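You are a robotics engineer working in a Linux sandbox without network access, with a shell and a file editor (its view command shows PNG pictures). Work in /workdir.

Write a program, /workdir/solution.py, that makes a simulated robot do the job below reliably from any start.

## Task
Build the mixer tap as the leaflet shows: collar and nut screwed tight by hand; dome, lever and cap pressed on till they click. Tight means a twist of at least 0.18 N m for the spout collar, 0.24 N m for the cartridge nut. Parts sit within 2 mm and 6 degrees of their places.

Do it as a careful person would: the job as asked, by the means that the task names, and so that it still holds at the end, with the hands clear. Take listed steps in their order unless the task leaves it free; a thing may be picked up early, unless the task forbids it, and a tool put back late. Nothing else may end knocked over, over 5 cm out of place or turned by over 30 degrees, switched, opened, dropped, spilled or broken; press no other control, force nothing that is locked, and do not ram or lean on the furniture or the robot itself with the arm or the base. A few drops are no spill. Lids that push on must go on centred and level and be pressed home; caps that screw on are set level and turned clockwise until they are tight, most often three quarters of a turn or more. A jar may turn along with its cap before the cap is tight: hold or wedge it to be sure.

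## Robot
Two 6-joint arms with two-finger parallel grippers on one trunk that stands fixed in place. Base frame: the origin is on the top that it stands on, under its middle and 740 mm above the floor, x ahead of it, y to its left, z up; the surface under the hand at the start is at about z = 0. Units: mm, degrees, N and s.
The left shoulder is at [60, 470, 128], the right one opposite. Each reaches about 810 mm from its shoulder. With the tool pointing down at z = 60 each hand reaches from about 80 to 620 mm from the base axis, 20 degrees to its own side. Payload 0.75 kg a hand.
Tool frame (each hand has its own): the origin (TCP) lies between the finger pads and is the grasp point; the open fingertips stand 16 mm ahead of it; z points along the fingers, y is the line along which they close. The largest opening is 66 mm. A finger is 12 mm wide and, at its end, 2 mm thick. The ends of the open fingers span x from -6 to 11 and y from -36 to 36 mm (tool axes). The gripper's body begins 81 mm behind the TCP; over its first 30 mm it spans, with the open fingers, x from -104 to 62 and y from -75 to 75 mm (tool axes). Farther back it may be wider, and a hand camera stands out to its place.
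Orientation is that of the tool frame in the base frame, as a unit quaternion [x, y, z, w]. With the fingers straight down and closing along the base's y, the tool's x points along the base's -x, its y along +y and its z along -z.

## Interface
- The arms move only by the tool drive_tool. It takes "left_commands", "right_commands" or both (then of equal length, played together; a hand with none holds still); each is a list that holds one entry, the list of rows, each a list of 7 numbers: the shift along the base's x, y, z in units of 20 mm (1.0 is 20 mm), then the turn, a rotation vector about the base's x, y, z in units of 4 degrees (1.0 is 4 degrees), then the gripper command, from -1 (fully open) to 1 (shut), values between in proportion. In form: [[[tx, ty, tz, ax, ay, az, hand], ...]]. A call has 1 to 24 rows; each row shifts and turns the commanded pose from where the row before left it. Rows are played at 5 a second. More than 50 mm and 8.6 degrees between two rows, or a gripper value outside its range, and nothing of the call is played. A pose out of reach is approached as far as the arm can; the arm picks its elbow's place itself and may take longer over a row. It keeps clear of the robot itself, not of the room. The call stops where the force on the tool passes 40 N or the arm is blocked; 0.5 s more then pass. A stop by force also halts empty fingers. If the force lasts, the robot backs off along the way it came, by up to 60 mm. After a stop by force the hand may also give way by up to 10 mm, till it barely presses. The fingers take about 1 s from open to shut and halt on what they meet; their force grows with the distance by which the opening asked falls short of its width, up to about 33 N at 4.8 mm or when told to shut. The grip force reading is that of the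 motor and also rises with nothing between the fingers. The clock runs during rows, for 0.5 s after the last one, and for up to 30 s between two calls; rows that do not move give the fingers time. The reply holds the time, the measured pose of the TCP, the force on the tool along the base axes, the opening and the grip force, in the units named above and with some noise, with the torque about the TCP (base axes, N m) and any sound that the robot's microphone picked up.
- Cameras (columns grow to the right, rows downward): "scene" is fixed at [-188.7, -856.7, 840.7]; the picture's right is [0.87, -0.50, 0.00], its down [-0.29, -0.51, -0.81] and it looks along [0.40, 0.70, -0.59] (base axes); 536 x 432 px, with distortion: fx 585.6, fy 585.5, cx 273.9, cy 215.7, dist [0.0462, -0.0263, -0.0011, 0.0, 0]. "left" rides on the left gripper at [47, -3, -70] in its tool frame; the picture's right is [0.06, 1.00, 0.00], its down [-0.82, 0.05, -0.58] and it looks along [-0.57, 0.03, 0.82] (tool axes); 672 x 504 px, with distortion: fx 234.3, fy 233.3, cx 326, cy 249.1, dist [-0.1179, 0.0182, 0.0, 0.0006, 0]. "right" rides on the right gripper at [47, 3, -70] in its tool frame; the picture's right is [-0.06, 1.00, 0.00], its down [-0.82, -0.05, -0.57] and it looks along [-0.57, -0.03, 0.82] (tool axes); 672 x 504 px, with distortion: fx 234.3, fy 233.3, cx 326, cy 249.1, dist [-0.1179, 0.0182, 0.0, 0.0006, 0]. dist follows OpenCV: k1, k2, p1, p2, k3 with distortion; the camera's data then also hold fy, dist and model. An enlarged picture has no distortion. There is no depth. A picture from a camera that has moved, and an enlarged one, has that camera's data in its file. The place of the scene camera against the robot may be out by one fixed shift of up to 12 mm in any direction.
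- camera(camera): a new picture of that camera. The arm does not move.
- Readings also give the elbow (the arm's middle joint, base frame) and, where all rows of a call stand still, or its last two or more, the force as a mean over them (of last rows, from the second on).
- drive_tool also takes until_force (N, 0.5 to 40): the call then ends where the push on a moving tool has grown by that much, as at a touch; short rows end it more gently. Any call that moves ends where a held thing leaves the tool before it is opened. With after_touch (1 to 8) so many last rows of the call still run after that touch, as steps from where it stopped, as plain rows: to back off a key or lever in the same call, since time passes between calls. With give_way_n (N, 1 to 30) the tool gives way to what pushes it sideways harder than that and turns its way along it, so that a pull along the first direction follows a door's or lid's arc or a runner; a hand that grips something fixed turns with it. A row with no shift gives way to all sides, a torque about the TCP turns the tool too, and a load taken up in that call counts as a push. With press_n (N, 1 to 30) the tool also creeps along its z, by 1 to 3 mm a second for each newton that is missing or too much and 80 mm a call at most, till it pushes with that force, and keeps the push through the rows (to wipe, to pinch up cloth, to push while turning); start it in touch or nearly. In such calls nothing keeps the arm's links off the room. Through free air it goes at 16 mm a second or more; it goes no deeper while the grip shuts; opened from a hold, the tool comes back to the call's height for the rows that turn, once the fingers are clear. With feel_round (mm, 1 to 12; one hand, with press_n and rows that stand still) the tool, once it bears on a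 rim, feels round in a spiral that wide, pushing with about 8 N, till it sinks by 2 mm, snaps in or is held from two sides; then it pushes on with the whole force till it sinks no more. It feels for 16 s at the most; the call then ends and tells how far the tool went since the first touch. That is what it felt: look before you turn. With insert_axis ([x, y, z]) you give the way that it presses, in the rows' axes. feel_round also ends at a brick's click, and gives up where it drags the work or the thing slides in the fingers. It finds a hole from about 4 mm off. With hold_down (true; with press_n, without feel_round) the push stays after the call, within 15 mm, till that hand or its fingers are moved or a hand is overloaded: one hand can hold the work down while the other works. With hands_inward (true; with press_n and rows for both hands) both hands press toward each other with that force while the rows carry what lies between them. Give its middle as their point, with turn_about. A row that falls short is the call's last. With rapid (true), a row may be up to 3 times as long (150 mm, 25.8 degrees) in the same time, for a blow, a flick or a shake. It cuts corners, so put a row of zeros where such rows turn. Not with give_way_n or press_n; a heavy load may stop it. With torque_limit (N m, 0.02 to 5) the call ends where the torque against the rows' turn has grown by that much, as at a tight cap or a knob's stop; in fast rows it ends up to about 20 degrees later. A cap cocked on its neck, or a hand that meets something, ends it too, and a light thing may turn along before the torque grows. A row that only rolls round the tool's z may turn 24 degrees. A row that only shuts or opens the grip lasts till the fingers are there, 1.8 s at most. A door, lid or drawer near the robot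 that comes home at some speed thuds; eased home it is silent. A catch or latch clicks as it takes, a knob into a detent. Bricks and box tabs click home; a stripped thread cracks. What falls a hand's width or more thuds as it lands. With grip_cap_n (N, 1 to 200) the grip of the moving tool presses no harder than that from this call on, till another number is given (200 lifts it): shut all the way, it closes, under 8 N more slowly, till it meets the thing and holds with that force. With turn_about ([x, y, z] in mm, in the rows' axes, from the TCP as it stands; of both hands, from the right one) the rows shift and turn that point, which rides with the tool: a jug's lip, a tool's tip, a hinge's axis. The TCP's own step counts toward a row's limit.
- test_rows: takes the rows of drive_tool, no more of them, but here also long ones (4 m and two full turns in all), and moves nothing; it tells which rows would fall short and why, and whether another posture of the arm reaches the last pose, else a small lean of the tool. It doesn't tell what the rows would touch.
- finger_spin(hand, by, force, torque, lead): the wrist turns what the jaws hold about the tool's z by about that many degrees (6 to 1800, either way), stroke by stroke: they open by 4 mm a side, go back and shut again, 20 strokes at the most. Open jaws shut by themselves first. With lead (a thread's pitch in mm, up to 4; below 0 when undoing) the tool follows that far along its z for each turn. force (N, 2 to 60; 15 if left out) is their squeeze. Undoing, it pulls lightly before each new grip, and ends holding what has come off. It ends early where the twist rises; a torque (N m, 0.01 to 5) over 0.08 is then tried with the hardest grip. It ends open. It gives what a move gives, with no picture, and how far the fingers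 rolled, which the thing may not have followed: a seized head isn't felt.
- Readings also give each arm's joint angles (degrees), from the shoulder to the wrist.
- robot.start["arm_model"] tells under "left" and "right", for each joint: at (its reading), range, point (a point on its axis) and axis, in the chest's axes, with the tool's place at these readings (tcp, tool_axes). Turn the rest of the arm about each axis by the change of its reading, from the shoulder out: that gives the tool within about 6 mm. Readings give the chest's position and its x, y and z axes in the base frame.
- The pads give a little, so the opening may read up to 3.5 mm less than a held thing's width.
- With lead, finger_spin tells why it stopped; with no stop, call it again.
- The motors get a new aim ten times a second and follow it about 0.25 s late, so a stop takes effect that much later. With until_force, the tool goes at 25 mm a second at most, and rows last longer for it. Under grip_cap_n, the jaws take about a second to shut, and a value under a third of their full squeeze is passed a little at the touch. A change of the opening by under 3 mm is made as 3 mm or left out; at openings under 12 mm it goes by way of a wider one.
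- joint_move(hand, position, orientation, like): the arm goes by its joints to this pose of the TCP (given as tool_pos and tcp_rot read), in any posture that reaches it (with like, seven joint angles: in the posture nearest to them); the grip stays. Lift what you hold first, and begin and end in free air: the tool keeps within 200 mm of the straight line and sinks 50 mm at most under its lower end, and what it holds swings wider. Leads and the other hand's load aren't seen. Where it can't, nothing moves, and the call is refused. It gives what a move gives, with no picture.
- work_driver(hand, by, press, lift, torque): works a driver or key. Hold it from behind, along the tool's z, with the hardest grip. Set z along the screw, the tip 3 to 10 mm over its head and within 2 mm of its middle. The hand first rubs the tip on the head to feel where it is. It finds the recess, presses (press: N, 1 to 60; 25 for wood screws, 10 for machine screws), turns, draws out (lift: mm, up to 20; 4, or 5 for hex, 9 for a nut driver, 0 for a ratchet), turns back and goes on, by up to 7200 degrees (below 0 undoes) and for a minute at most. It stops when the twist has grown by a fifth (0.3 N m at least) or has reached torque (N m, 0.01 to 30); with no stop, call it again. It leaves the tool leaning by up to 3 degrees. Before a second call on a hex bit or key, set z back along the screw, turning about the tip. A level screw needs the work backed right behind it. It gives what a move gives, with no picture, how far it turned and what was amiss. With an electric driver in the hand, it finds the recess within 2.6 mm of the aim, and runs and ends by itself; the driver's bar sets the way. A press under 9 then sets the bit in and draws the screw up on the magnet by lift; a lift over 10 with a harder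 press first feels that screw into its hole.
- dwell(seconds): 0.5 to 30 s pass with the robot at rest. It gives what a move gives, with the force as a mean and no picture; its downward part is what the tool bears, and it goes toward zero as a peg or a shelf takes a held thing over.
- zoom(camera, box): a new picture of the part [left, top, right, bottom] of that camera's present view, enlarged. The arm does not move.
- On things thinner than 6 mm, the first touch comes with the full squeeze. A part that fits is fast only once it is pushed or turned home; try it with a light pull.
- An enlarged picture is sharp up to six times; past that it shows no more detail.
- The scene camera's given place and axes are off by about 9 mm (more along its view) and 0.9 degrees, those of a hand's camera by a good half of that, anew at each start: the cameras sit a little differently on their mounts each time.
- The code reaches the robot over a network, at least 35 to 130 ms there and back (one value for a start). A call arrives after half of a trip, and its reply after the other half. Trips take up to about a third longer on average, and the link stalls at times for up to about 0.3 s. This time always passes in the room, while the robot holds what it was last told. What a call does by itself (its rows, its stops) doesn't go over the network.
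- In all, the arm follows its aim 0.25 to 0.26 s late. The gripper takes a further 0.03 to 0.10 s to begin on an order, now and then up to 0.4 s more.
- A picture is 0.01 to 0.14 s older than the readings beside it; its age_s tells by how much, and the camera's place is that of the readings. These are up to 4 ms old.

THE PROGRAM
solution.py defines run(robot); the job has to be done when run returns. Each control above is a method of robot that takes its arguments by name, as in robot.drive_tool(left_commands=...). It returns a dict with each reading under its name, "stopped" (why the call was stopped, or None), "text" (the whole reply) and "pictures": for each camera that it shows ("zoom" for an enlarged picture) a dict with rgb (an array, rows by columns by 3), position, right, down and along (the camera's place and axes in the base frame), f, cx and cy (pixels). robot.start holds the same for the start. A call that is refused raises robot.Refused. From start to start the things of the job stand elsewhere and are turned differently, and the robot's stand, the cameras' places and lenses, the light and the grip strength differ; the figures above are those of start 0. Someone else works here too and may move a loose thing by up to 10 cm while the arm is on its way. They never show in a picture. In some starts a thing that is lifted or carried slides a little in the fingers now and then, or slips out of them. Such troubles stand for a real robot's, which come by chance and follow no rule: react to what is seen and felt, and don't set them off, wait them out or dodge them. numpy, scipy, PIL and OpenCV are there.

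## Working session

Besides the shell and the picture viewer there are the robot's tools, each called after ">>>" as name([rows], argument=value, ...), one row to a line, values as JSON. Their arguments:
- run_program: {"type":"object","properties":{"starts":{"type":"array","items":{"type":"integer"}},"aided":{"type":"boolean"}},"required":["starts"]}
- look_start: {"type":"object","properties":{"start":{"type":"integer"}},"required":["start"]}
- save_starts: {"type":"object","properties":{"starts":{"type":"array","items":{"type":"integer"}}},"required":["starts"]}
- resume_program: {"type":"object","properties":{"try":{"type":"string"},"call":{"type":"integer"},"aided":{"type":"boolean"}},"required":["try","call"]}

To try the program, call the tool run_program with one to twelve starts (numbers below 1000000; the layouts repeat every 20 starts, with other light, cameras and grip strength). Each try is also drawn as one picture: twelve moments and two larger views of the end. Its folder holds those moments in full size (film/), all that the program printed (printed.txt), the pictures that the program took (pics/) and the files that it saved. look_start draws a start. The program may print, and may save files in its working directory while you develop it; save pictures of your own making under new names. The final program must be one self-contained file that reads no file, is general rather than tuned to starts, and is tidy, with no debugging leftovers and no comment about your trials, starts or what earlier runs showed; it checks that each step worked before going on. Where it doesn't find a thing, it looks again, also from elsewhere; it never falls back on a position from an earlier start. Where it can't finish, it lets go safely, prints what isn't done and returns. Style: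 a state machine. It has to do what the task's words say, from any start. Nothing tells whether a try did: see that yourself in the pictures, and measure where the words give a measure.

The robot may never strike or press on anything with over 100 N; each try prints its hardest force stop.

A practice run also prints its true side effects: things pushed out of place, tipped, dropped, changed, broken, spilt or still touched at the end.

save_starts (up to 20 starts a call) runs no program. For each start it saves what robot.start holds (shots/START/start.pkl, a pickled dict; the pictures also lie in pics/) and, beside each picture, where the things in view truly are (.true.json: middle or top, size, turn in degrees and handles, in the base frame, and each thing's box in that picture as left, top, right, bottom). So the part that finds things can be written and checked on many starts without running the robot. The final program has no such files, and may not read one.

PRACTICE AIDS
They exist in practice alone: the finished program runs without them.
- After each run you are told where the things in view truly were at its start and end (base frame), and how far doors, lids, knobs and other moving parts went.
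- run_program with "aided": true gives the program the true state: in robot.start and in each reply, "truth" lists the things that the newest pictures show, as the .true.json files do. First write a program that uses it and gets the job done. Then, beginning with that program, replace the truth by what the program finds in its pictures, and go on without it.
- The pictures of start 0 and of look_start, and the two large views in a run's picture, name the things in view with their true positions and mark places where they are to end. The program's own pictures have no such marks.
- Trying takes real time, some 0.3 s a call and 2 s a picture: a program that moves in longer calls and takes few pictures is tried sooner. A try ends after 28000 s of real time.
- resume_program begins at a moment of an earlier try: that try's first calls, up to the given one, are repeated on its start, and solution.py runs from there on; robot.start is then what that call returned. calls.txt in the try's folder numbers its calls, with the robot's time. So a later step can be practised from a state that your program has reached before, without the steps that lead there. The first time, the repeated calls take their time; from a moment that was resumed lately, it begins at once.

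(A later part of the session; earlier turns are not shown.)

```bash
cd /workdir; cat /tmp/mem.txt | tail -3; ls; wc -l src/*.py; cat build.sh; cat ed.py; ls runs | tail -20; nproc; free -g
```

```text
bash: line 39: setsid: command not found
__pycache__
build.sh
cal.py
cal2.py
cal3.py
cal4.py
cal_005_start1.pkl
cal_006_start0.pkl
cal_006_start3.pkl
cal_008_start1.pkl
cal_008_start5.pkl
data.py
drag.py
dry.py
dv.py
dyn.py
dyn2.py
dyn3.py
dyn4.py
dyn5.py
dyn6.py
ed.py
exp
geo.py
hull.py
kin.py
lagdump.py
lagsets.pkl
lib0.py
lib1.py
map0.pkl
meas.py
mont.py
mounts.pkl
off.py
ofl.py
pics
runs
shots
slab1.pkl
solution.py
src
src_030
src_031
src_032
src_035
src_037
src_old1
src_old2
start0
t1.py
t10.py
t11.py
t12.py
t13.py
t14.py
t15.py
t16.py
t17.py
t18.py
t19.py
t2.py
t20.py
t21.py
t22.py
t23.py
t24.py
t25.py
t26.py
t27.py
t28.py
t29.py
t3.py
t30.py
t31.py
t32.py
t33.py
t34.py
t34b.py
t35.py
t36.py
t37.py
t38.py
t39.py
t4.py
t40.py
t41.py
t42.py
t43.py
t44.py
t45.py
t46.py
t47.py
t48.py
t49.py
t5.py
t50.py
t51.py
t52.py
t53.py
t54.py
t55.py
t56.py
t57.py
t58.py
t59.py
t6.py
t60.py
t7.py
t8.py
t9.py
v
   219 src/a_base.py
   174 src/b_slab.py
    63 src/c_chain.py
   105 src/d_room.py
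   387 src/e_arm.py
    99 src/f_survey.py
   190 src/g_shape.py
    84 src/h_parts.py
   290 src/i_search.py
   251 src/j_handle.py
   201 src/l_screw.py
   364 src/m_job.py
    72 src/z_dev.py
  2499 total
#!/bin/sh
# build.sh [experiment.py]: with an argument builds a development version
cd /workdir
if [ -n "$1" ]; then cat src/[a-y]_*.py src/z_dev.py "$@" > solution.py; else cat src/[a-y]_*.py > solution.py; fi
python -m py_compile solution.py
def sub(f,a,b):
    p='/workdir/src/'+f; s=open(p).read(); assert s.count(a)==1,(f,a,s.count(a)); open(p,'w').write(s.replace(a,b))
def span(f,a,b,new):
    p='/workdir/src/'+f; s=open(p).read(); i=s.index(a); j=s.index(b,i); open(p,'w').write(s[:i]+new+s[j:])
036_start222
036_start223
036_start224
036_start226
036_start229
036_start232
036_start234
036_start236
037_start240
037_start241
037_start242
037_start243
037_start244
037_start245
037_start246
037_start247
037_start248
037_start249
037_start250
037_start251
2
               total        used        free      shared  buff/cache   available
Mem:               3           0           3           0           0           3
Swap:              0           0           0
```

```bash
cd /workdir; cat src/m_job.py
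```

```text
# ---------------------------------------------------------------- the state machine

MOST_STEPS = 80     # for one part


class Job:
    """Each state does one step, checks it, and gives the next state; a setback leads to recover."""

    def __init__(self, robot):
        self.rig = Rig(robot)
        self.part, self.arm = self.rig.parts[0], self.rig.arms[0]
        self.steps = 0
        self.setbacks = 0
        self.searches = 0
        self.entries = 0
        self.snaps = 0
        self.straight = False

    def run(self, state):
        while state is not None:
            say_state(self, state)
            try:
                state = state()
            except Setback as setback:
                print(f"{self.part.name}, {state.__name__}: {setback}")
                say('SETBACK', self.part.name, state.__name__, setback)
                self.setbacks += 1
                state = self.recover
            self.steps += 1
            if self.steps > MOST_STEPS and state is not None:
                state = self.give_up if self.steps < MOST_STEPS + 4 else None
        missing = [part.name for part in self.rig.parts if not part.done] + ["the spout's direction"] * (not self.straight)
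        print("Not done: " + ", ".join(missing) if missing else "The tap is built.")

    def nearest_arm(self, place):
        return min(self.rig.arms, key=lambda arm: size(arm.shoulder - place))

    def check_hold(self):
        """Makes sure that the part is still in the hand, and sees where; gives its pose."""
        arm, part = self.arm, self.part
        if not holds(arm, part):
            raise Setback("it has slipped out of the fingers")
        fit = find_near(arm, part, arm.tool @ arm.held, self.rig.tap_solids())
        if fit.score < GOOD_FIT - 0.1:
            raise Setback("it can't be made out between the fingers")
        arm.hold(part, fit.T)
        say_part(self, fit.T)
        return fit.T

    # finding

    def survey(self):
        survey(self.rig)
        return self.scan

    def scan(self):
        """Looks over the whole table, each time from other viewpoints."""
        views = overview(self.rig, (0, 20, -20)[self.searches % 3])
        self.part.fallen |= self.searches > 1
        find_parts(self.rig, views)
        self.searches += 1
        return self.choose

    def choose(self):
        part = next((part for part in self.rig.parts if not part.done), None)
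        if part is None:
            return self.review
        if part is not self.part:
            self.part, self.steps, self.setbacks, self.searches, self.entries = part, 0, 0, 1, 0
        if part.T is None:
            raise Setback("it was not found")
        return self.examine

    def examine(self):
        """Looks closely at the part where it is believed to lie."""
        rig, part = self.rig, self.part
        if part.fallen:
            return self.locate
        target = carry(part.T, part.shape.core)
        arm = self.arm = self.nearest_arm(target)
        park(arm.other)
        arm.jaws = OPEN
        arm.travel(viewpoint(arm, target, 170, yaw=(0, 30, -30)[self.setbacks % 3]), rest=4)
        views = close_views(arm, part, part.T, 14)
        fit = fit_anew(part, views, part.T, rig.tap_solids())
        say('   examined', round(fit.score, 2), fit.count, gap(fit.T, part.T))
        collar = next(other for other in rig.parts if other.shape is COLLAR)
        if part.shape is RING and collar.T is not None:
            step = pose((RING.high - COLLAR.high) * Z)
            alike = refit(collar, views, fit.T @ step, rig.tap_solids())
            say('   as collar', round(alike.score, 2))
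            if alike.score > max(fit.score, GOOD_FIT):
                rig.note(part, collar.T @ inverse(step))
                rig.note(collar, alike.T)
                raise Setback("this one is the collar")
        if fit.score < GOOD_FIT:
            rig.note(part, None)
            raise Setback("it is not where it was seen")
        rig.note(part, keyed(fit.T, views[0]) if part.shape is CARTRIDGE else fit.T)
        say_part(self, part.T)
        return self.grasp

    def locate(self):
        """Looks from three sides at a place where a fallen part may be, and works out how it lies there."""
        rig, part, shape, T = self.rig, self.part, self.part.shape, self.part.T
        target, looks = carry(T, shape.core), []
        arm = self.arm = self.nearest_arm(target)
        rig.note(part, None)
        with rig.wary_of(drum(shape.reach + 20, -target[2], min(60, shape.reach)).placed(pose(target))):
            park(arm.other)
            arm.jaws = OPEN
            for yaw in (-60, 60, 0):
                arm.travel(viewpoint(arm, target, 170, yaw=yaw), rest=4)
                looks.append([arm.close_up(target + (shape.turned.reach + 25) * SIX_WAYS), arm.picture()])
        found = seek(rig, part, [whole for _, whole in looks], T)
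        near = [U for _, U in found if size(carry(U, shape.core) - target) < 25]
        fit = fit_any_way_up(part, looks, [T] + near[:7], rig.tap_solids())
        say('   located', round(fit.score, 2), gap(fit.T, T), [(round(a, 2), carry(U, part.shape.core).round()) for a, U in found[:2]])
        if fit.score < GOOD_FIT + 0.02:
            part.leads[:0] = [U for score, U in found[:1] if score > 0.2 and size(carry(U, shape.core) - target) > 15]
            raise Setback("it is not here")
        rig.note(part, keyed(fit.T, looks[-1][0]) if part.shape is CARTRIDGE else fit.T)
        part.leads = []
        say_part(self, part.T)
        return self.grasp

    # fetching

    def grasp(self):
        """Takes the part, if possible so that it can go straight on the tap."""
        rig, part = self.rig, self.part
        for part.grip, part.width, part.opening in part.holds:
            plan = plan_grasp(rig, part, part.T) or plan_shift(rig, part)
            if plan is not None:
                break
        else:
            raise Setback("no hand can take it as it lies")
        arm, tool = plan
        self.arm, above = arm, approach_height(part, part.T, tool)
        say('   plan', arm.hand, 'yaw', round(hand_yaw(tool)), 'lean', round(between(tool[:3, 2], -Z)), 'pad', carry(inverse(part.T) @ tool, PAD))
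        park(arm.other)
        arm.jaws = part.opening
        arm.travel(arm.posture(raised(tool, above)), rest=3)
        fit = find_near(arm, part, part.T, rig.tap_solids())
        if fit.score < GOOD_FIT - 0.05 or between(fit.T[:3, 2], part.T[:3, 2]) > 10:
            raise Setback("it no longer lies as it did")
        tool = shifted(tool, carry(fit.T, part.grip * Z) - carry(part.T, part.grip * Z))
        rig.note(part, fit.T)
        arm.come_down(tool, PAD, 1.2, drop=above - 5, tries=2)
        say('   at part', gap(tool, arm.tool), arm.reads('contact_force'))
        arm.set_jaws(0)
        if not holds(arm, part):
            raise Setback("the fingers did not close on it")
        arm.hold(part, part.T)
        rig.solids[part.name] = []
        if is_over_tap(part.T):
            self.lift_off()
        else:
            if not part.fallen and tilt(part.T) < 7 and (part.has_bar or part.T[2, 3] > BOARD_TOP + 6):
                holder = drum(part.shape.radius, 0, part.T[2, 3] + part.shape.high)
                rig.solids[part.name + "'s holder"] = [holder.placed(pose(part.T[:3, 3] * [1, 1, 0]))]
            arm.glide(raised(arm.tool, part.lift), 5, rest=3)
        self.check_hold()
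        return self.bring

    def bring(self):
        """Brings the part over the tap."""
        arm, part = self.arm, self.part
        cost, turn = setting_turn(arm, part, arm.held)
        say('   setting', round(cost, 1), round(turn))
        if cost == np.inf or self.entries > 3:
            return self.lay_down
        arm.travel(arm.posture(part.at(part.clear + 14, turn) @ inverse(arm.held)), step=22, rest=3)
        follow_tap(self.rig, arm.picture())
        T = self.check_hold()
        return self.insert if tilt(T) < 6 else self.bring

    def lay_down(self):
        """Lays the part on a free place of the board, turned so that it can be taken better."""
        rig, arm, part = self.rig, self.arm, self.part
        tools = [tool for _, tool in laying_ways(arm, part, arm.held, resting_places(rig, part), 12)]
        as_new = next(one for one in leaflet_parts() if one.name == part.name)
        tools = [tool for tool in tools if arm.route(arm.posture(raised(tool, 22)), 6) is not None]
        if not tools:
            raise Setback("there is no place to lay it down")
        place = next((tool for tool in tools if plan_grasp(rig, as_new, tool @ arm.held) is not None), tools[0]) @ arm.held
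        say('   place', place[:3, 3], place[:3, 2], place[:3, 0])
        arm.travel(arm.posture(raised(place, 22) @ inverse(arm.held)), step=22, rest=2)
        self.check_hold()
        arm.glide(raised(place, 5) @ inverse(arm.held), 3)
        arm.sink(carry(arm.held, part.grip * Z), carry(place, part.grip * Z) - 0.5 * Z)
        rig.note(part, arm.tool @ arm.held)
        part.fallen, self.entries = True, 0
        arm.let_go(part.opening)
        withdraw(arm)
        return self.examine

    # mounting

    def insert(self):
        """Lowers the part onto the tap. It is aimed a little short, since the hand gives outward when it bears."""
        rig, arm, part = self.rig, self.arm, self.part
        turn, point = setting_turn(arm, part, arm.held)[1], arm.held[:3, 3]
        aim = -(0.6, 1.1, 0.1)[self.entries % 3] * along(bearing(arm, np.zeros(3)))
        self.entries, self.snaps = self.entries + 1, rig.snaps
        if not arm.come_down(shifted(part.at(part.entry + 2.5, turn), aim) @ inverse(arm.held), point, 0.7):
            raise Setback("the hand does not settle over the tap")
        say('   hover', (arm.tool @ arm.held)[:3, 3], arm.reads('contact_force'))
        depth, entered = max(part.entry - 6, part.rest - 1.5), max(part.entry - 3.5, part.rest + 1.5)
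        arm.sink(point, aim + depth * Z, part.push, entered - depth)
        T = self.check_hold()
        if T[2, 3] > entered or tilt(T) > 8:
            raise Setback("it has caught at the rim")
        depth = part.seat if part.shape is CARTRIDGE and abs(wrap(turn - part.turn)) < 1 else part.rest
        arm.sink(carry(arm.held, part.grip * Z), (depth + part.grip - 1.5) * Z, max(5, part.push), 4)
        T = arm.tool @ arm.held
        say('   down', T[:3, 3], round(tilt(T), 1), arm.reads('contact_force'))
        if T[2, 3] > part.rest + 2.5 or not holds(arm, part):
            raise Setback("it does not go down")
        part.mounted, part.wound = True, 0.0
        rig.note(part, part.at(part.rest, heading(T[:3, 0])))
        part.grip, part.width, part.opening = part.holds[0]
        arm.let_go(part.opening)
        return self.fasten if part.twist or part.tip_gap else self.inspect

    def fasten(self):
        return self.screw if self.part.twist else self.press if self.part.tip_gap else self.key

    def winder(self):
        """The nearer hand, opened round the part."""
        arm = self.nearest_arm(np.zeros(3))
        if arm is not self.arm:
            withdraw(self.arm)
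        self.arm = arm
        winder = Winder(arm, self.part)
        winder.reach()
        return winder

    def screw(self):
        self.winder().screw()
        self.part.fastened = True
        self.arm.set_jaws(self.part.opening)
        return self.inspect

    def key(self):
        self.winder().key()
        self.arm.set_jaws(self.part.opening)
        return self.inspect

    def press(self):
        if self.rig.snaps == self.snaps:
            withdraw(self.arm)
            if self.arm is not self.nearest_arm(np.zeros(3)):
                park(self.arm)
                self.arm = self.arm.other
            press_home(self.arm, self.part)
        self.part.fastened = self.rig.snaps > self.snaps
        return self.inspect

    def inspect(self):
        """Backs away and sees how the part sits: in its place, still to be fastened, askew, or not on the tap."""
        rig, arm, part = self.rig, self.arm, self.part
        withdraw(arm)
        if arm.jaws < OPEN:
            arm.set_jaws(OPEN)
        follow_tap(rig, arm.picture())
        fit = find_on_tap(arm, part, [part.seat] if part.fastened else [part.seat, min(part.rest, part.seat + 4)])
        if fit.score < GOOD_FIT + 0.05:
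            arm.travel(viewpoint(arm, part.rest * Z, 190, 40, (0, 30, -30)[self.setbacks % 3]), rest=4)
            follow_tap(rig, arm.picture())
            fit = find_on_tap(arm, part, np.arange(part.seat, part.clear + 5, 4))
        say_part(self, fit.T)
        height, play = fit.T[2, 3], 3.5 if part.shape in (RING, SPOUT) else 1.8
        part.mounted = fit.score > GOOD_FIT and height < part.rest + 3.5 and tilt(fit.T) < 7
        part.done = part.mounted and height < part.seat + play and (part.fastened or not (part.twist or part.tip_gap))
        if part.done:
            rig.note(part, part.at(part.seat))
            return self.choose
        if part.mounted and (part.twist or part.tip_gap or part.shape is CARTRIDGE):
            rig.note(part, part.at(height, heading(fit.T[:3, 0])))
            return self.fasten
        part.mounted = part.fastened = False
        rig.note(part, fit.T if fit.score > GOOD_FIT else None)
        raise Setback("it does not sit on the tap as it should")

    def review(self):
        """Sees whether the spout still points to the front, and swings it there if not."""
        rig = self.rig
        spout = next(part for part in rig.parts if part.shape is SPOUT)
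        arm = self.arm = self.nearest_arm(np.zeros(3))
        park(arm.other)
        arm.travel(viewpoint(arm, carry(spout.T, BAR_GRIP / 2), 230, 30, (0, 30, -30)[self.setbacks % 3]), rest=4)
        view = arm.picture()
        follow_tap(rig, view)
        screens = [solid for solid in rig.tap_solids() if solid not in rig.solids[spout.name]]
        fits = (Fit(SPOUT, [view], spout.at(spout.seat, turn), (0.7, 0.7, 0.7, 1, 1, 2), screens)
                for turn in (0, 5, -5, 10, -10, 15, -15, 20, -20))
        fit = max(fits, key=lambda one: one.score)
        say('   review', round(fit.score, 2), fit.count, gap(fit.T, spout.at(spout.seat, 0)), truth(rig, 'tap spout'), truth(rig, 'tap body'))
        if fit.score < GOOD_FIT - 0.1:
            raise Setback("the spout can't be made out")
        rig.note(spout, spout.at(spout.seat, heading(fit.T[:3, 0])))
        self.straight = abs(heading(fit.T[:3, 0])) < 3
        if self.straight:
            return self.finish
        straighten(arm, spout)
        return self.review

    # ending, and going on after a setback

    def lift_off(self):
        """Raises the part in the hand clear of the tap, if it is over it."""
        T = self.arm.tool @ self.arm.held
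        rise = self.part.clear + 14 - T[2, 3]
        if is_over_tap(T) and rise > 6:
            self.arm.glide(shifted(self.arm.tool, rise * Z - T[:3, 3] * [1, 1, 0]), 4)

    def recover(self):
        """Gets the hand free, and goes back to the step that has to be done again."""
        rig, arm, part = self.rig, self.arm, self.part
        if "board" not in rig.solids:
            return self.survey
        if arm.held is not None and holds(arm, part):
            self.lift_off()
            self.check_hold()
            return self.bring
        if arm.held is not None:
            T = arm.tool @ arm.held
            part.fallen, part.mounted = True, is_over_tap(T)
            rig.note(part, T if clearance(carry(T, part.shape.skin), rig.obstacles([part.name])) < 25 else None)
        arm.let_go(max(arm.jaws, part.opening))
        withdraw(arm)
        if part.done:
            return self.choose
        if part.mounted:
            return self.inspect
        if part.T is None:
            rig.note(part, part.next_lead())
        return self.scan if part.T is None else self.examine

    def give_up(self):
        """Puts down what is in the hand, on a free place or else where it is, and takes the hands away."""
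        arm = self.arm
        if arm.held is not None and holds(arm, self.part):
            try:
                self.lift_off()
                self.lay_down()
            except Setback:
                arm.sink(PAD, carry(arm.tool, PAD) * [1, 1, 0])
        arm.let_go(OPEN)
        withdraw(arm)
        return self.finish() if "board" in self.rig.solids else None

    def finish(self):
        for arm in sorted(self.rig.arms, key=is_parked):
            park(arm)
        return None


def run(robot):
    job = Job(robot)
    job.run(job.survey)
```

```bash
cd /workdir; cat src/e_arm.py src/h_parts.py
```

```text
# ---------------------------------------------------------------- one arm

ROW_UNITS = np.array([20.0, 20.0, 20.0, 4.0, 4.0, 4.0])
STIFFNESS = np.array([1.07, 4.5, 5.4, 1.0, 1.8, 0.2])       # N m a degree
DROOP = np.array([0.0, 0.217, 0.25, 1.0, 1.54, 0.0])        # degrees for each N m of the arm's own weight
FRICTION = np.array([0.18, 0.62, 0.30, 0.08, 0.20, 0.17])   # degrees that a moving joint trails by
SAG = np.array([0.0, -0.1, 0.17, 0.0, 0.0, 0.0])            # degrees beyond what the arm's weight explains
PAD = np.array([3.3, 0.0, 12.0])                            # the middle of the grip, in the tool's frame
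DETOURS = [(14, (0, 0)), (6, (0, 0)), (6, (5, 0)), (6, (-5, 0)), (6, (0, 5)), (6, (0, -5)), (1.5, (0, 0))]
WORK_PLACE = np.array([370.0, -30.0, 0.0])                  # in the base frame: where to look first


class Rig:
    """The robot with its newest readings, and the things round it."""

    def __init__(self, robot):
        self.robot, self.start, self.reading = robot, robot.start, robot.start
        self.parts = leaflet_parts()
        self.slab = Slab()
        self.snaps = 0
        self.solids = {"table": [box([-900, -900, -100], [900, 900, 0])]}
        self.arms = [Arm(self, "left"), Arm(self, "right")]

    def call(self, name, **arguments):
        try:
            reply = getattr(self.robot, name)(**arguments)
        except self.robot.Refused as refusal:
            raise Setback(f"{name} was refused: {refusal}")
        if "left_tool_pos" in reply:
            self.reading = reply
        self.snaps += "snap" in reply["text"]
        return reply

    def note(self, part, T):
        """Records where a part is, or with None that this isn't known."""
        part.T = T
        self.solids[part.name] = [] if T is None else part.solids()

    def tap_solids(self):
        names = ["slab", "column"] + [part.name for part in self.parts if part.mounted]
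        return [solid for name in names for solid in self.solids[name]]

    def tap_moved(self, change):
        """Keeps the frame on the tap: change takes the old coordinates to the new ones."""
        fixed = {"slab", "column"} | {part.name for part in self.parts if part.mounted}
        for arm in self.arms:
            arm.base = change @ arm.base
        for name in set(self.solids) - fixed:
            self.solids[name] = [solid.placed(change) for solid in self.solids[name]]
        for part in self.parts:
            if part.T is not None and not part.mounted:
                part.T = change @ part.T

    @contextmanager
    def wary_of(self, *solids):
        """Keeps the hands for a while out of room where there may be things that have not been seen."""
        self.solids["unseen"] = list(solids)
        try:
            yield
        finally:
            del self.solids["unseen"]

    def obstacles(self, skip=()):
        return [solid for name, solids in self.solids.items() if name not in skip for solid in solids]


def eased(count):
    """Shares of a way, one a row, that start and end gently."""
    return (1 - np.cos(np.linspace(0, np.pi, max(2, int(np.ceil(1.4 * count)) + 1) + 1)[1:])) / 2


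class Arm:
    """Moves a hand to true poses: it knows the errors of its readings, and how its joints give."""

    def __init__(self, rig, hand):
        self.rig, self.hand, self.chain = rig, hand, Chain(rig.start, hand)
        self.given_mount = inverse(self.chain.tool(self.q)) @ camera_pose(rig.start["pictures"][hand])
        self.mount, self.offsets, self.base = self.given_mount, np.zeros(6), pose(-WORK_PLACE)
        self.sightings, self.white = [], 0.0
        self.aim, self.sure_of_aim = self.chain.tool(self.q), False
        self.way = np.zeros(6)
        self.jaws = OPEN
        self.cargo = np.zeros((0, 3))
        self.held = None

    # what the arm knows of itself

    def reads(self, name):
        return np.array(self.rig.reading[f"{self.hand}_{name}"], float)

    @property
    def other(self):
        return next(arm for arm in self.rig.arms if arm is not self)

    @property
    def q(self):
        q = self.reads("joint angles")[JOINTS]
        T, slopes = self.chain.slopes(q)
        return q + solve(slopes[:3], self.reads("tool_pos") - T[:3, 3], 3.0)

    @property
    def tool(self):
        return self.tool_at(self.q)

    @property
    def shoulder(self):
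        return carry(self.base, self.chain.points[1])

    def tool_at(self, q):
        return self.base @ self.chain.tool(q + self.offsets)

    def slopes(self, q, point=np.zeros(3)):
        slopes = self.chain.slopes(q + self.offsets, point)[1]
        return np.vstack([self.base[:3, :3] @ slopes[:3], self.base[:3, :3] @ slopes[3:]])

    def posture(self, T, near=None):
        """The joint angles for a true pose; None unless the arm reaches it with ease."""
        T = inverse(self.base) @ T
        if not 220 < self.chain.stretch(T) < REACH - 2:
            return None
        slack = 0 if near is None else 7
        if near is None:
            near = np.array([-heading(T[:3, 3] - 200 * T[:3, 2] - self.chain.points[1]), 15, 80, 0, 60, 0])
        q = self.chain.joints(T, near + self.offsets)
        if q is None:
            return None
        q = wrap(q + [0, 0, 0, 180, -2 * q[4], 180] if q[4] < 0 else q) - self.offsets
        inside = (q > self.chain.limits[:, 0] + 6).all() and (q < self.chain.limits[:, 1] - 6).all()
        at_ease = q[4] > 18 - slack and abs(q[3]) < 115 + slack and self.chain.stretch(self.chain.tool(q)) < REACH + 5
        return q if inside and at_ease else None

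    def calibrate(self):
        """Fits the joints' offsets, the arm's stand and the camera's mount to the slab's sightings."""
        def parts(x):
            return x[:6], moved(pose(-WORK_PLACE), x[6:12]), moved(self.given_mount, x[12:])

        def misses(x):
            offsets, base, mount = parts(x)
            errors = [base @ self.chain.tool(q + offsets) @ mount @ inverse(seen) for q, seen in self.sightings]
            return np.ravel([np.r_[carry(E, SLAB_TOP * Z) - SLAB_TOP * Z, 4 * rotvec(E[:3, :3])] for E in errors]) / 0.2

        spread = np.array([2, 2, 2, 3, 3, 3, 200, 200, 5, 0.5, 0.5, 30, 8, 8, 8, 0.5, 0.5, 0.5])
        x = descend(misses, 1 / spread, (np.inf, np.inf, 10, 4, 4))
        self.offsets, self.base, self.mount = parts(x)
        return np.median(np.abs(misses(x))) * 0.2

    def solids(self):
        """The room that this arm takes up."""
        T, points, _ = self.chain.frames(self.q + self.offsets)
        points = carry(self.base, points)
        hand = HAND_BODY + [box([-28, -60, -81], [32, 60, -30]), box([-15, -48, -30], [22, 48, 18])]
        return ([solid.placed(self.base @ T) for solid in hand]
                + [rod(45, points[a], points[b]) for a, b in ((0, 1), (1, 2), (2, 4))])

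    def outline(self, q, opening=None):
        """Points on the hand, on what it carries and on the forearm."""
        T, points, _ = self.chain.frames(q + self.offsets)
        forearm = points[2] + np.outer(np.linspace(0, 1, 6), points[4] - points[2])
        hand = np.vstack([hand_points(self.jaws if opening is None else opening), self.cargo])
        return carry(self.base, np.vstack([carry(T, hand)] + [forearm + 30 * d for d in (X, -X, Y, -Y, -Z)]))

    # moving

    def take_command(self):
        """Sets the commanded pose to a known one, in free air."""
        inward = unit(self.chain.points[1] - self.reads("tool_pos")) * [1, 1, 0]
        overreach = max(0, self.chain.stretch(self.chain.tool(self.q)) - REACH + 20)
        place, turn = self.reads("tool_pos") + 12 * Z + overreach * inward, self.reads("tcp_rot")
        self.sure_of_aim = True
        self.rig.call("joint_move", hand=self.hand, position=place.tolist(), orientation=turn.tolist(),
                      like=self.reads("joint angles").tolist())
        self.aim = pose(place, quaternion_matrix(turn))

    def give(self, q, point, force):
        """How far each joint yields when a point of the tool exerts a force."""
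        return np.degrees(self.slopes(q, point)[:3]).T @ force / 1000 / STIFFNESS

    def command(self, q):
        """The joint angles to ask for, so that the joints come to rest at q."""
        return q - self.chain.weight(q) * DROOP + SAG + FRICTION * self.way

    def play(self, steps):
        """Plays changes of the commanded pose, one a row. After a stop that pose is only roughly known."""
        grip = 1 - 2 * self.jaws / OPEN
        rows = [[*(step / ROW_UNITS).tolist(), grip] for step in steps]
        for step in steps:
            self.aim = moved(self.aim, step)
        for first in range(0, len(rows), 24):
            reply = self.rig.call("drive_tool", **{self.hand + "_commands": [rows[first:first + 24]]})
            if reply["stopped"]:
                self.way = np.zeros(6)
                self.aim, self.sure_of_aim = self.chain.tool(self.command(self.q)), False
                raise Stopped(f"the {self.hand} arm stopped: {reply['stopped']}")

    def send(self, commands, rest=0, wait=0):
        """Plays commanded joint angles, one a row, with still rows before and after."""
        steps, aim = [np.zeros(6)] * wait, self.aim
        for command in commands:
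            step = gap(self.chain.tool(command), aim)
            pieces = int(max(size(step[:3]) / 48, size(step[3:]) / 8.4)) + 1
            steps, aim = steps + [step / pieces] * pieces, moved(aim, step)
        self.play(steps + [np.zeros(6)] * rest)

    def nudge(self, shift, rows=2, rest=1):
        """Shifts the commanded pose without turning it, which the arm follows most closely."""
        step = np.r_[self.base[:3, :3].T @ shift, 0, 0, 0] / rows
        self.play([step] * rows + [np.zeros(6)] * rest)

    def follow(self, postures, rest=2, pushes=None, point=PAD, wait=0):
        """Goes through these joint angles, one a row, making up for sag and friction.

        pushes holds, for each row, the force with which a point of the tool is to press down.
        """
        before, commands = self.q, []
        for q, push in zip(postures, np.zeros(len(postures)) if pushes is None else pushes):
            give = self.give(q, point, -push * Z)
            self.way = np.where(np.abs(give) > 0.02, np.sign(give), self.way)
            self.way, before = np.where(np.abs(q - before) > 0.004, np.sign(q - before), self.way), q
            commands.append(self.command(q) + give)
        self.send(commands, rest, wait)

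    def postures(self, poses):
        """The joint angles for each of a run of poses that begins where the tool is."""
        found = [self.q]
        for T in poses:
            found.append(self.posture(T, found[-1]))
            if found[-1] is None:
                raise Setback(f"the {self.hand} arm can't reach along its way")
        return found[1:]

    def glide(self, goal, step=8.0, rest=2):
        """Goes straight to a pose, by about step mm a row."""
        start = self.tool
        way = gap(goal, start)
        shares = eased(max(size(way[:3]), 4 * size(way[3:])) / step)
        self.follow(self.postures(moved(start, share * way) for share in shares), rest)

    def _lifted(self, q, height):
        """A posture this much higher, drawn in toward the shoulder as far as needed."""
        T = raised(self.tool_at(q), height)
        inward = unit((self.shoulder - T[:3, 3]) * [1, 1, 0])
        postures = (self.posture(shifted(T, back * inward), q) for back in range(0, int(height) + 1, 15))
        return next((found for found in postures if found is not None), None)

    def _leg(self, a, b, step):
        """The joint angles between two postures: along a straight way if the arm can keep to one."""
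        way = gap(self.tool_at(b), self.tool_at(a))
        shares = eased(max(size(way[:3]), 5 * size(way[3:]), 4 * np.abs(b - a).max()) / step)
        plain = [a + share * (b - a) for share in shares]
        straight = [self.posture(moved(self.tool_at(a), share * way), q) for share, q in zip(shares, plain)]
        return straight if all(p is not None and np.abs(p - q).max() < 25 for p, q in zip(straight, plain)) else plain

    def route(self, goal, margin=14.0, swings=(0, 0)):
        """The legs of a way to a posture that keeps clear of everything; None if there is none.

        The way rises from its start and sinks to its end, swung aside there by swings about the shoulder.
        """
        solids, ends = self.rig.obstacles() + self.other.solids(), (self.q, goal)
        tight = np.array([[solid.distance(points).min() - 2.5 for solid in solids] for points in map(self.outline, ends)])
        places = np.array([self.tool_at(q)[:3, 3] for q in ends])

        def is_clear(a, b):
            for q in self._leg(a, b, 16):
                away = np.linalg.norm((self.tool_at(q)[:3, 3] - places)[:, :2], axis=1, keepdims=True)
                points, needs = self.outline(q), np.minimum((tight + away / 6).min(0), margin)
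                if any(solid.distance(points).min() < need for solid, need in zip(solids, needs)):
                    return False
            return True

        for level in (-np.inf, places[:, 2].max(), 130, 180, 230, 280, 330):
            corners = [self._lifted(q + swing * np.eye(6)[0], level - z) if level > z + 5 else q
                       for q, z, swing in zip(ends, places[:, 2], swings)]
            if all(corner is not None for corner in corners):
                corners = [ends[0], *corners, goal]
                legs = [(a, b) for a, b in zip(corners, corners[1:]) if a is not b]
                if all(is_clear(a, b) for a, b in legs):
                    return legs
        return None

    def travel(self, goal, step=34.0, rest=2):
        if not self.sure_of_aim:
            self.take_command()
        legs = None if goal is None else next(filter(None, (self.route(goal, *how) for how in DETOURS)), None)
        if legs is None:
            raise Setback(f"the {self.hand} arm finds no free way")
        self.follow([q for a, b in legs for q in self._leg(a, b, step)], rest)

    def come_down(self, goal, point, within, drop=12.0, tries=5):
        """Brings a point of the tool down onto its place in shrinking steps, so that no joint turns back.

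        It may miss by within along the arm, and by twice that to the side, where the arm gives easily.
        """
        place = carry(goal, point)
        q = self.posture(goal, self.q)
        if q is None:
            raise Setback(f"the {self.hand} arm can't reach its place")
        slopes = self.slopes(q, point)
        side = unit(slopes[:3, 0])
        side *= np.sign(np.linalg.solve(slopes, np.r_[-Z, 0, 0, 0])[0] + 1e-9)
        self.glide(shifted(goal, (drop + 5) * Z - 4 * side), 6, rest=0)
        self.glide(shifted(goal, (drop - 2) * Z - 2.5 * side), 6, rest=1)
        for attempt in range(tries):
            miss = place - carry(self.tool, point)
            if attempt:
                self.nudge(miss + (drop + 12) * Z - 8 * side, rest=0)
                self.nudge(-14 * Z + 5.5 * side, rows=3)
                miss = place - carry(self.tool, point)
            for _ in range(7):
                if miss[2] > -0.8:
                    break
                share = 0.6 if miss[2] < -4 else 0.9
                self.nudge(miss - (1 - share) * (miss[2] * Z + max(0, miss @ side) * side))
                miss = place - carry(self.tool, point)
                say('        miss', miss, 'side', round(miss @ side, 2))
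            if size((miss - miss @ side * side / 2)[:2]) < within and abs(miss[2]) < 2:
                return True
        return False

    def wiggle(self, point):
        """Rolls the wrist to and fro while a point of the tool bears on something; tells whether it slid down."""
        height = carry(self.tool, point)[2]
        for angle in (3.5, 7):
            self.play([np.r_[0, 0, 0, share * angle * self.aim[:3, 2]] for share in (0.5, 0.5, -1, -0.5, -0.5, 1, 0)])
            say('        wiggle', carry(self.tool, point), self.reads('contact_force'))
            if carry(self.tool, point)[2] < height - 1:
                return True
        return False

    def sink(self, point, goal, force=3.0, within=np.inf):
        """Lowers a point of the tool to a place, keeping it right above it, or till it bears with about that force.

        Where it sticks more than within above the place, it is eased on with a twist.
        """
        load, lead = self.reads("contact_force")[2], 0.0
        while lead < 30:
            miss = goal - carry(self.tool, point)
            if miss[2] > -0.8:
                break
            step, aside = np.clip(-miss[2] / 2, 3.0, 8.0), miss * [1, 1, 0]
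            self.nudge(0.7 * aside * (size(aside) > 1) - step * Z)
            left, push = carry(self.tool, point)[2] - goal[2], self.reads("contact_force")[2] - load
            gain = -miss[2] - left
            lead = max(0, lead + step - gain)
            say('        sink', carry(self.tool, point), round(lead, 1), self.reads('contact_force'))
            if lead > 4 and push > (force if gain < 0.7 else 2 * force + 1) and (left < within or not self.wiggle(point)):
                break

    def hold(self, part, T):
        """Records where a part is in the hand."""
        self.held = inverse(self.tool) @ T
        self.cargo = carry(self.held, part.shape.skin)

    def let_go(self, opening):
        self.held, self.cargo = None, np.zeros((0, 3))
        self.set_jaws(opening)

    def set_jaws(self, opening, rest=2):
        self.jaws = opening
        self.send([], rest)

    # seeing

    def _view(self, picture):
        q = self.chain.joints(camera_pose(picture) @ inverse(self.given_mount), self.q)
        view = View(picture, self.tool_at(q) @ self.mount)
        view.q, view.arm, view.screens = q, self, self.other.solids()
        view.free = clear_of_fingers(view, self.tool_at(q), float(self.reads("opening")), 1.0)
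        return view

    def picture(self):
        return self._view(self.rig.call("camera", camera=self.hand)["pictures"][self.hand])

    def close_up(self, points):
        """An enlarged picture of these points."""
        lens = View(self.rig.start["pictures"][self.hand], self.tool @ self.mount)
        pixels, full = lens.pixels(points), np.array(lens.free.shape[::-1])
        extent = full * np.clip(((pixels.max(0) - pixels.min(0)) / full).max(), 1 / 6, 1)
        corner = np.clip((pixels.max(0) + pixels.min(0) - extent) / 2, 0, full - extent)
        frame = np.r_[corner, corner + extent].astype(int).tolist()
        return self._view(self.rig.call("zoom", camera=self.hand, box=frame)["pictures"]["zoom"])

    def facing(self, target, distance, yaw, lean, roll=0.0, aside=12.0):
        """The tool's pose that has a target in clear view, just past the fingertips."""
        R = hand_axes(yaw, lean) @ rot(roll * Z)
        return pose(target - R @ (self.mount[:3, 3] + distance * rot(-aside * Y) @ Z), R)


# ---------------------------------------------------------------- the parts

def tube(inner, outer, bottom, top, chamfer):
    return [(inner + chamfer, bottom), (outer, bottom), (outer, top - chamfer), (outer - chamfer, top),
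            (inner + chamfer, top), (inner, top - chamfer), (inner, bottom + chamfer)]


COLUMN = Shape([(0, 116), (0, 50), (29, 50), (29, 54), (26, 54), (26, 90), (22, 90), (22, 161.8), (20.8, 163),
                (19.2, 163), (18, 161.8), (18, 116)])
RING = Shape(tube(22.4, 26, 0, 5, 0.8))
SPOUT = Shape(tube(22.4, 26, 0, 48, 1.0),
              [rod(10.6, [-26, 0, 21.1], [-154, 0, 67]), drum(13.5, 46, 79.5).placed(pose(-159.7 * X)),
               drum(10.5, 79.5, 83.5).placed(pose(-159.7 * X))])
COLLAR = Shape(tube(22.4, 26.1, 0, 14, 0.9))
CARTRIDGE = Shape([(0, 4.7), (17.5, 4.7), (17.5, 39), (12, 39), (12, 63.4), (0, 63.4)],
                  [box([-4.3, -4.3, 63.4], [4.3, 4.3, 87])])
NUT = Shape([(12.4, 0), (17.4, 0), (17.4, 11.3), (20.6, 11.3), (20.6, 21.2), (19.8, 22), (13.4, 22), (12.4, 21)])
DOME = Shape([(23.3, 0), (26, 0), (26, 12), (25.7, 14.1), (24.9, 16), (23.7, 17.7), (22, 18.9), (20.1, 19.7), (18, 20),
              (13.6, 20), (13.6, 17.4), (23.3, 17.4)])
LEVER = Shape([(0, 0), (19, 0), (19, 24.5), (17, 26.5), (4.85, 26.5), (4.85, 20), (0, 20)],
              [Solid(pose([-58.4, 0, 29], rot(12 * Y)), [44, 7.9, 3], False)])
CAP = Shape([(0, -4.6), (3.8, -4.6), (4.5, -3.9), (4.5, 0), (9.5, 0), (9.5, 7.9), (8, 9.4), (0, 9.4)])
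NEST = Shape([(18.5, 4), (19, 4), (19, 12), (18.5, 12)], skip=[(19, 4), (19, 12)])


class Part:
    """A part, with what the leaflet says of it and where it is believed to be.

    heights are those of its own origin on the tap's axis: clear of the tap, where it meets the
    close fit, where the hand leaves it, and when it is home. Each of its holds, the best first, is
    the height on it where the pads go (grip), its width there and the opening to pass round it.
    turn is the angle to set it at (None if that is free), lift the way up off its holder, stand the
    height of that holder, overhang the moment of its weight about its y (N m), and push the force
    (N) that it bears on the way in without tipping in the fingers.
    """

    def __init__(self, name, shape, heights, holds, turn=None, lift=20.0, stand=0.0, tint="grey",
                 overhang=0.0, push=3.0, twist=None, tip_gap=None):
        self.name, self.shape, self.holds = name, shape, holds
        self.grip, self.width, self.opening = holds[0]
        self.clear, self.entry, self.rest, self.seat = heights
        self.turn, self.lift, self.stand, self.tint, self.overhang = turn, lift, stand, tint, overhang
        self.push, self.twist, self.tip_gap = push, twist, tip_gap
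        self.T, self.leads, self.wound = None, [], 0.0
        self.fallen = self.mounted = self.fastened = self.done = False

    @property
    def has_bar(self):
        return self.shape in (SPOUT, LEVER)

    @property
    def is_symmetric(self):
        return self.shape in (RING, COLLAR)

    def next_lead(self):
        return self.leads.pop(0) if self.leads else None

    def solids(self, T=None):
        return [solid.placed(self.T if T is None else T) for solid in self.shape.solids]

    def at(self, height, turn=None):
        """Its pose on the tap's axis."""
        return pose(height * Z, rot(((self.turn or 0.0) if turn is None else turn) * Z))


def leaflet_parts():
    """The parts in the leaflet's order; twist is the torque asked of a thread, tip_gap the opening to press with.

    The spout is set a little anticlockwise, since the collar takes it along at the end of its thread.
    """
    ring_holds = [(2.5, 52, 66), (2.5, 52, 59)]
    return [Part("lower slide ring", RING, (163, 163, 98, 91), ring_holds, stand=12),
            Part("spout", SPOUT, (163, 163, 96, 96), [(42.5, 52, 61)], turn=6, lift=62, overhang=0.25),
            Part("upper slide ring", RING, (163, 163, 151, 144), ring_holds, stand=12),
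            Part("collar", COLLAR, (163, 163, 153, 149), [(9.5, 52, 66), (9.5, 52, 59)], twist=0.18),
            Part("cartridge", CARTRIDGE, (163, 159, 118, 114), [(60, 24, 40), (22, 35, 49), (58, 24, 32)],
                 turn=-90, stand=5, tint="blue"),
            Part("nut", NUT, (200.5, 177, 157, 153.3), [(19, 41, 57), (19, 41, 48)], tint="brass", twist=0.24),
            Part("dome", DOME, (200.5, 175, 164.5, 162.5), [(9.5, 52, 66), (9.5, 52, 59)], tip_gap=29),
            Part("lever", LEVER, (200.5, 200.5, 185, 183.2), [(14, 38, 54), (14, 38, 45), (6, 38, 46)],
                 turn=0, lift=35, push=8, tip_gap=12),
            Part("cap", CAP, (214.5, 214.5, 211.7, 210), [(6.5, 19, 35), (6.5, 19, 26)], stand=7.5, push=6, tip_gap=4)]
```

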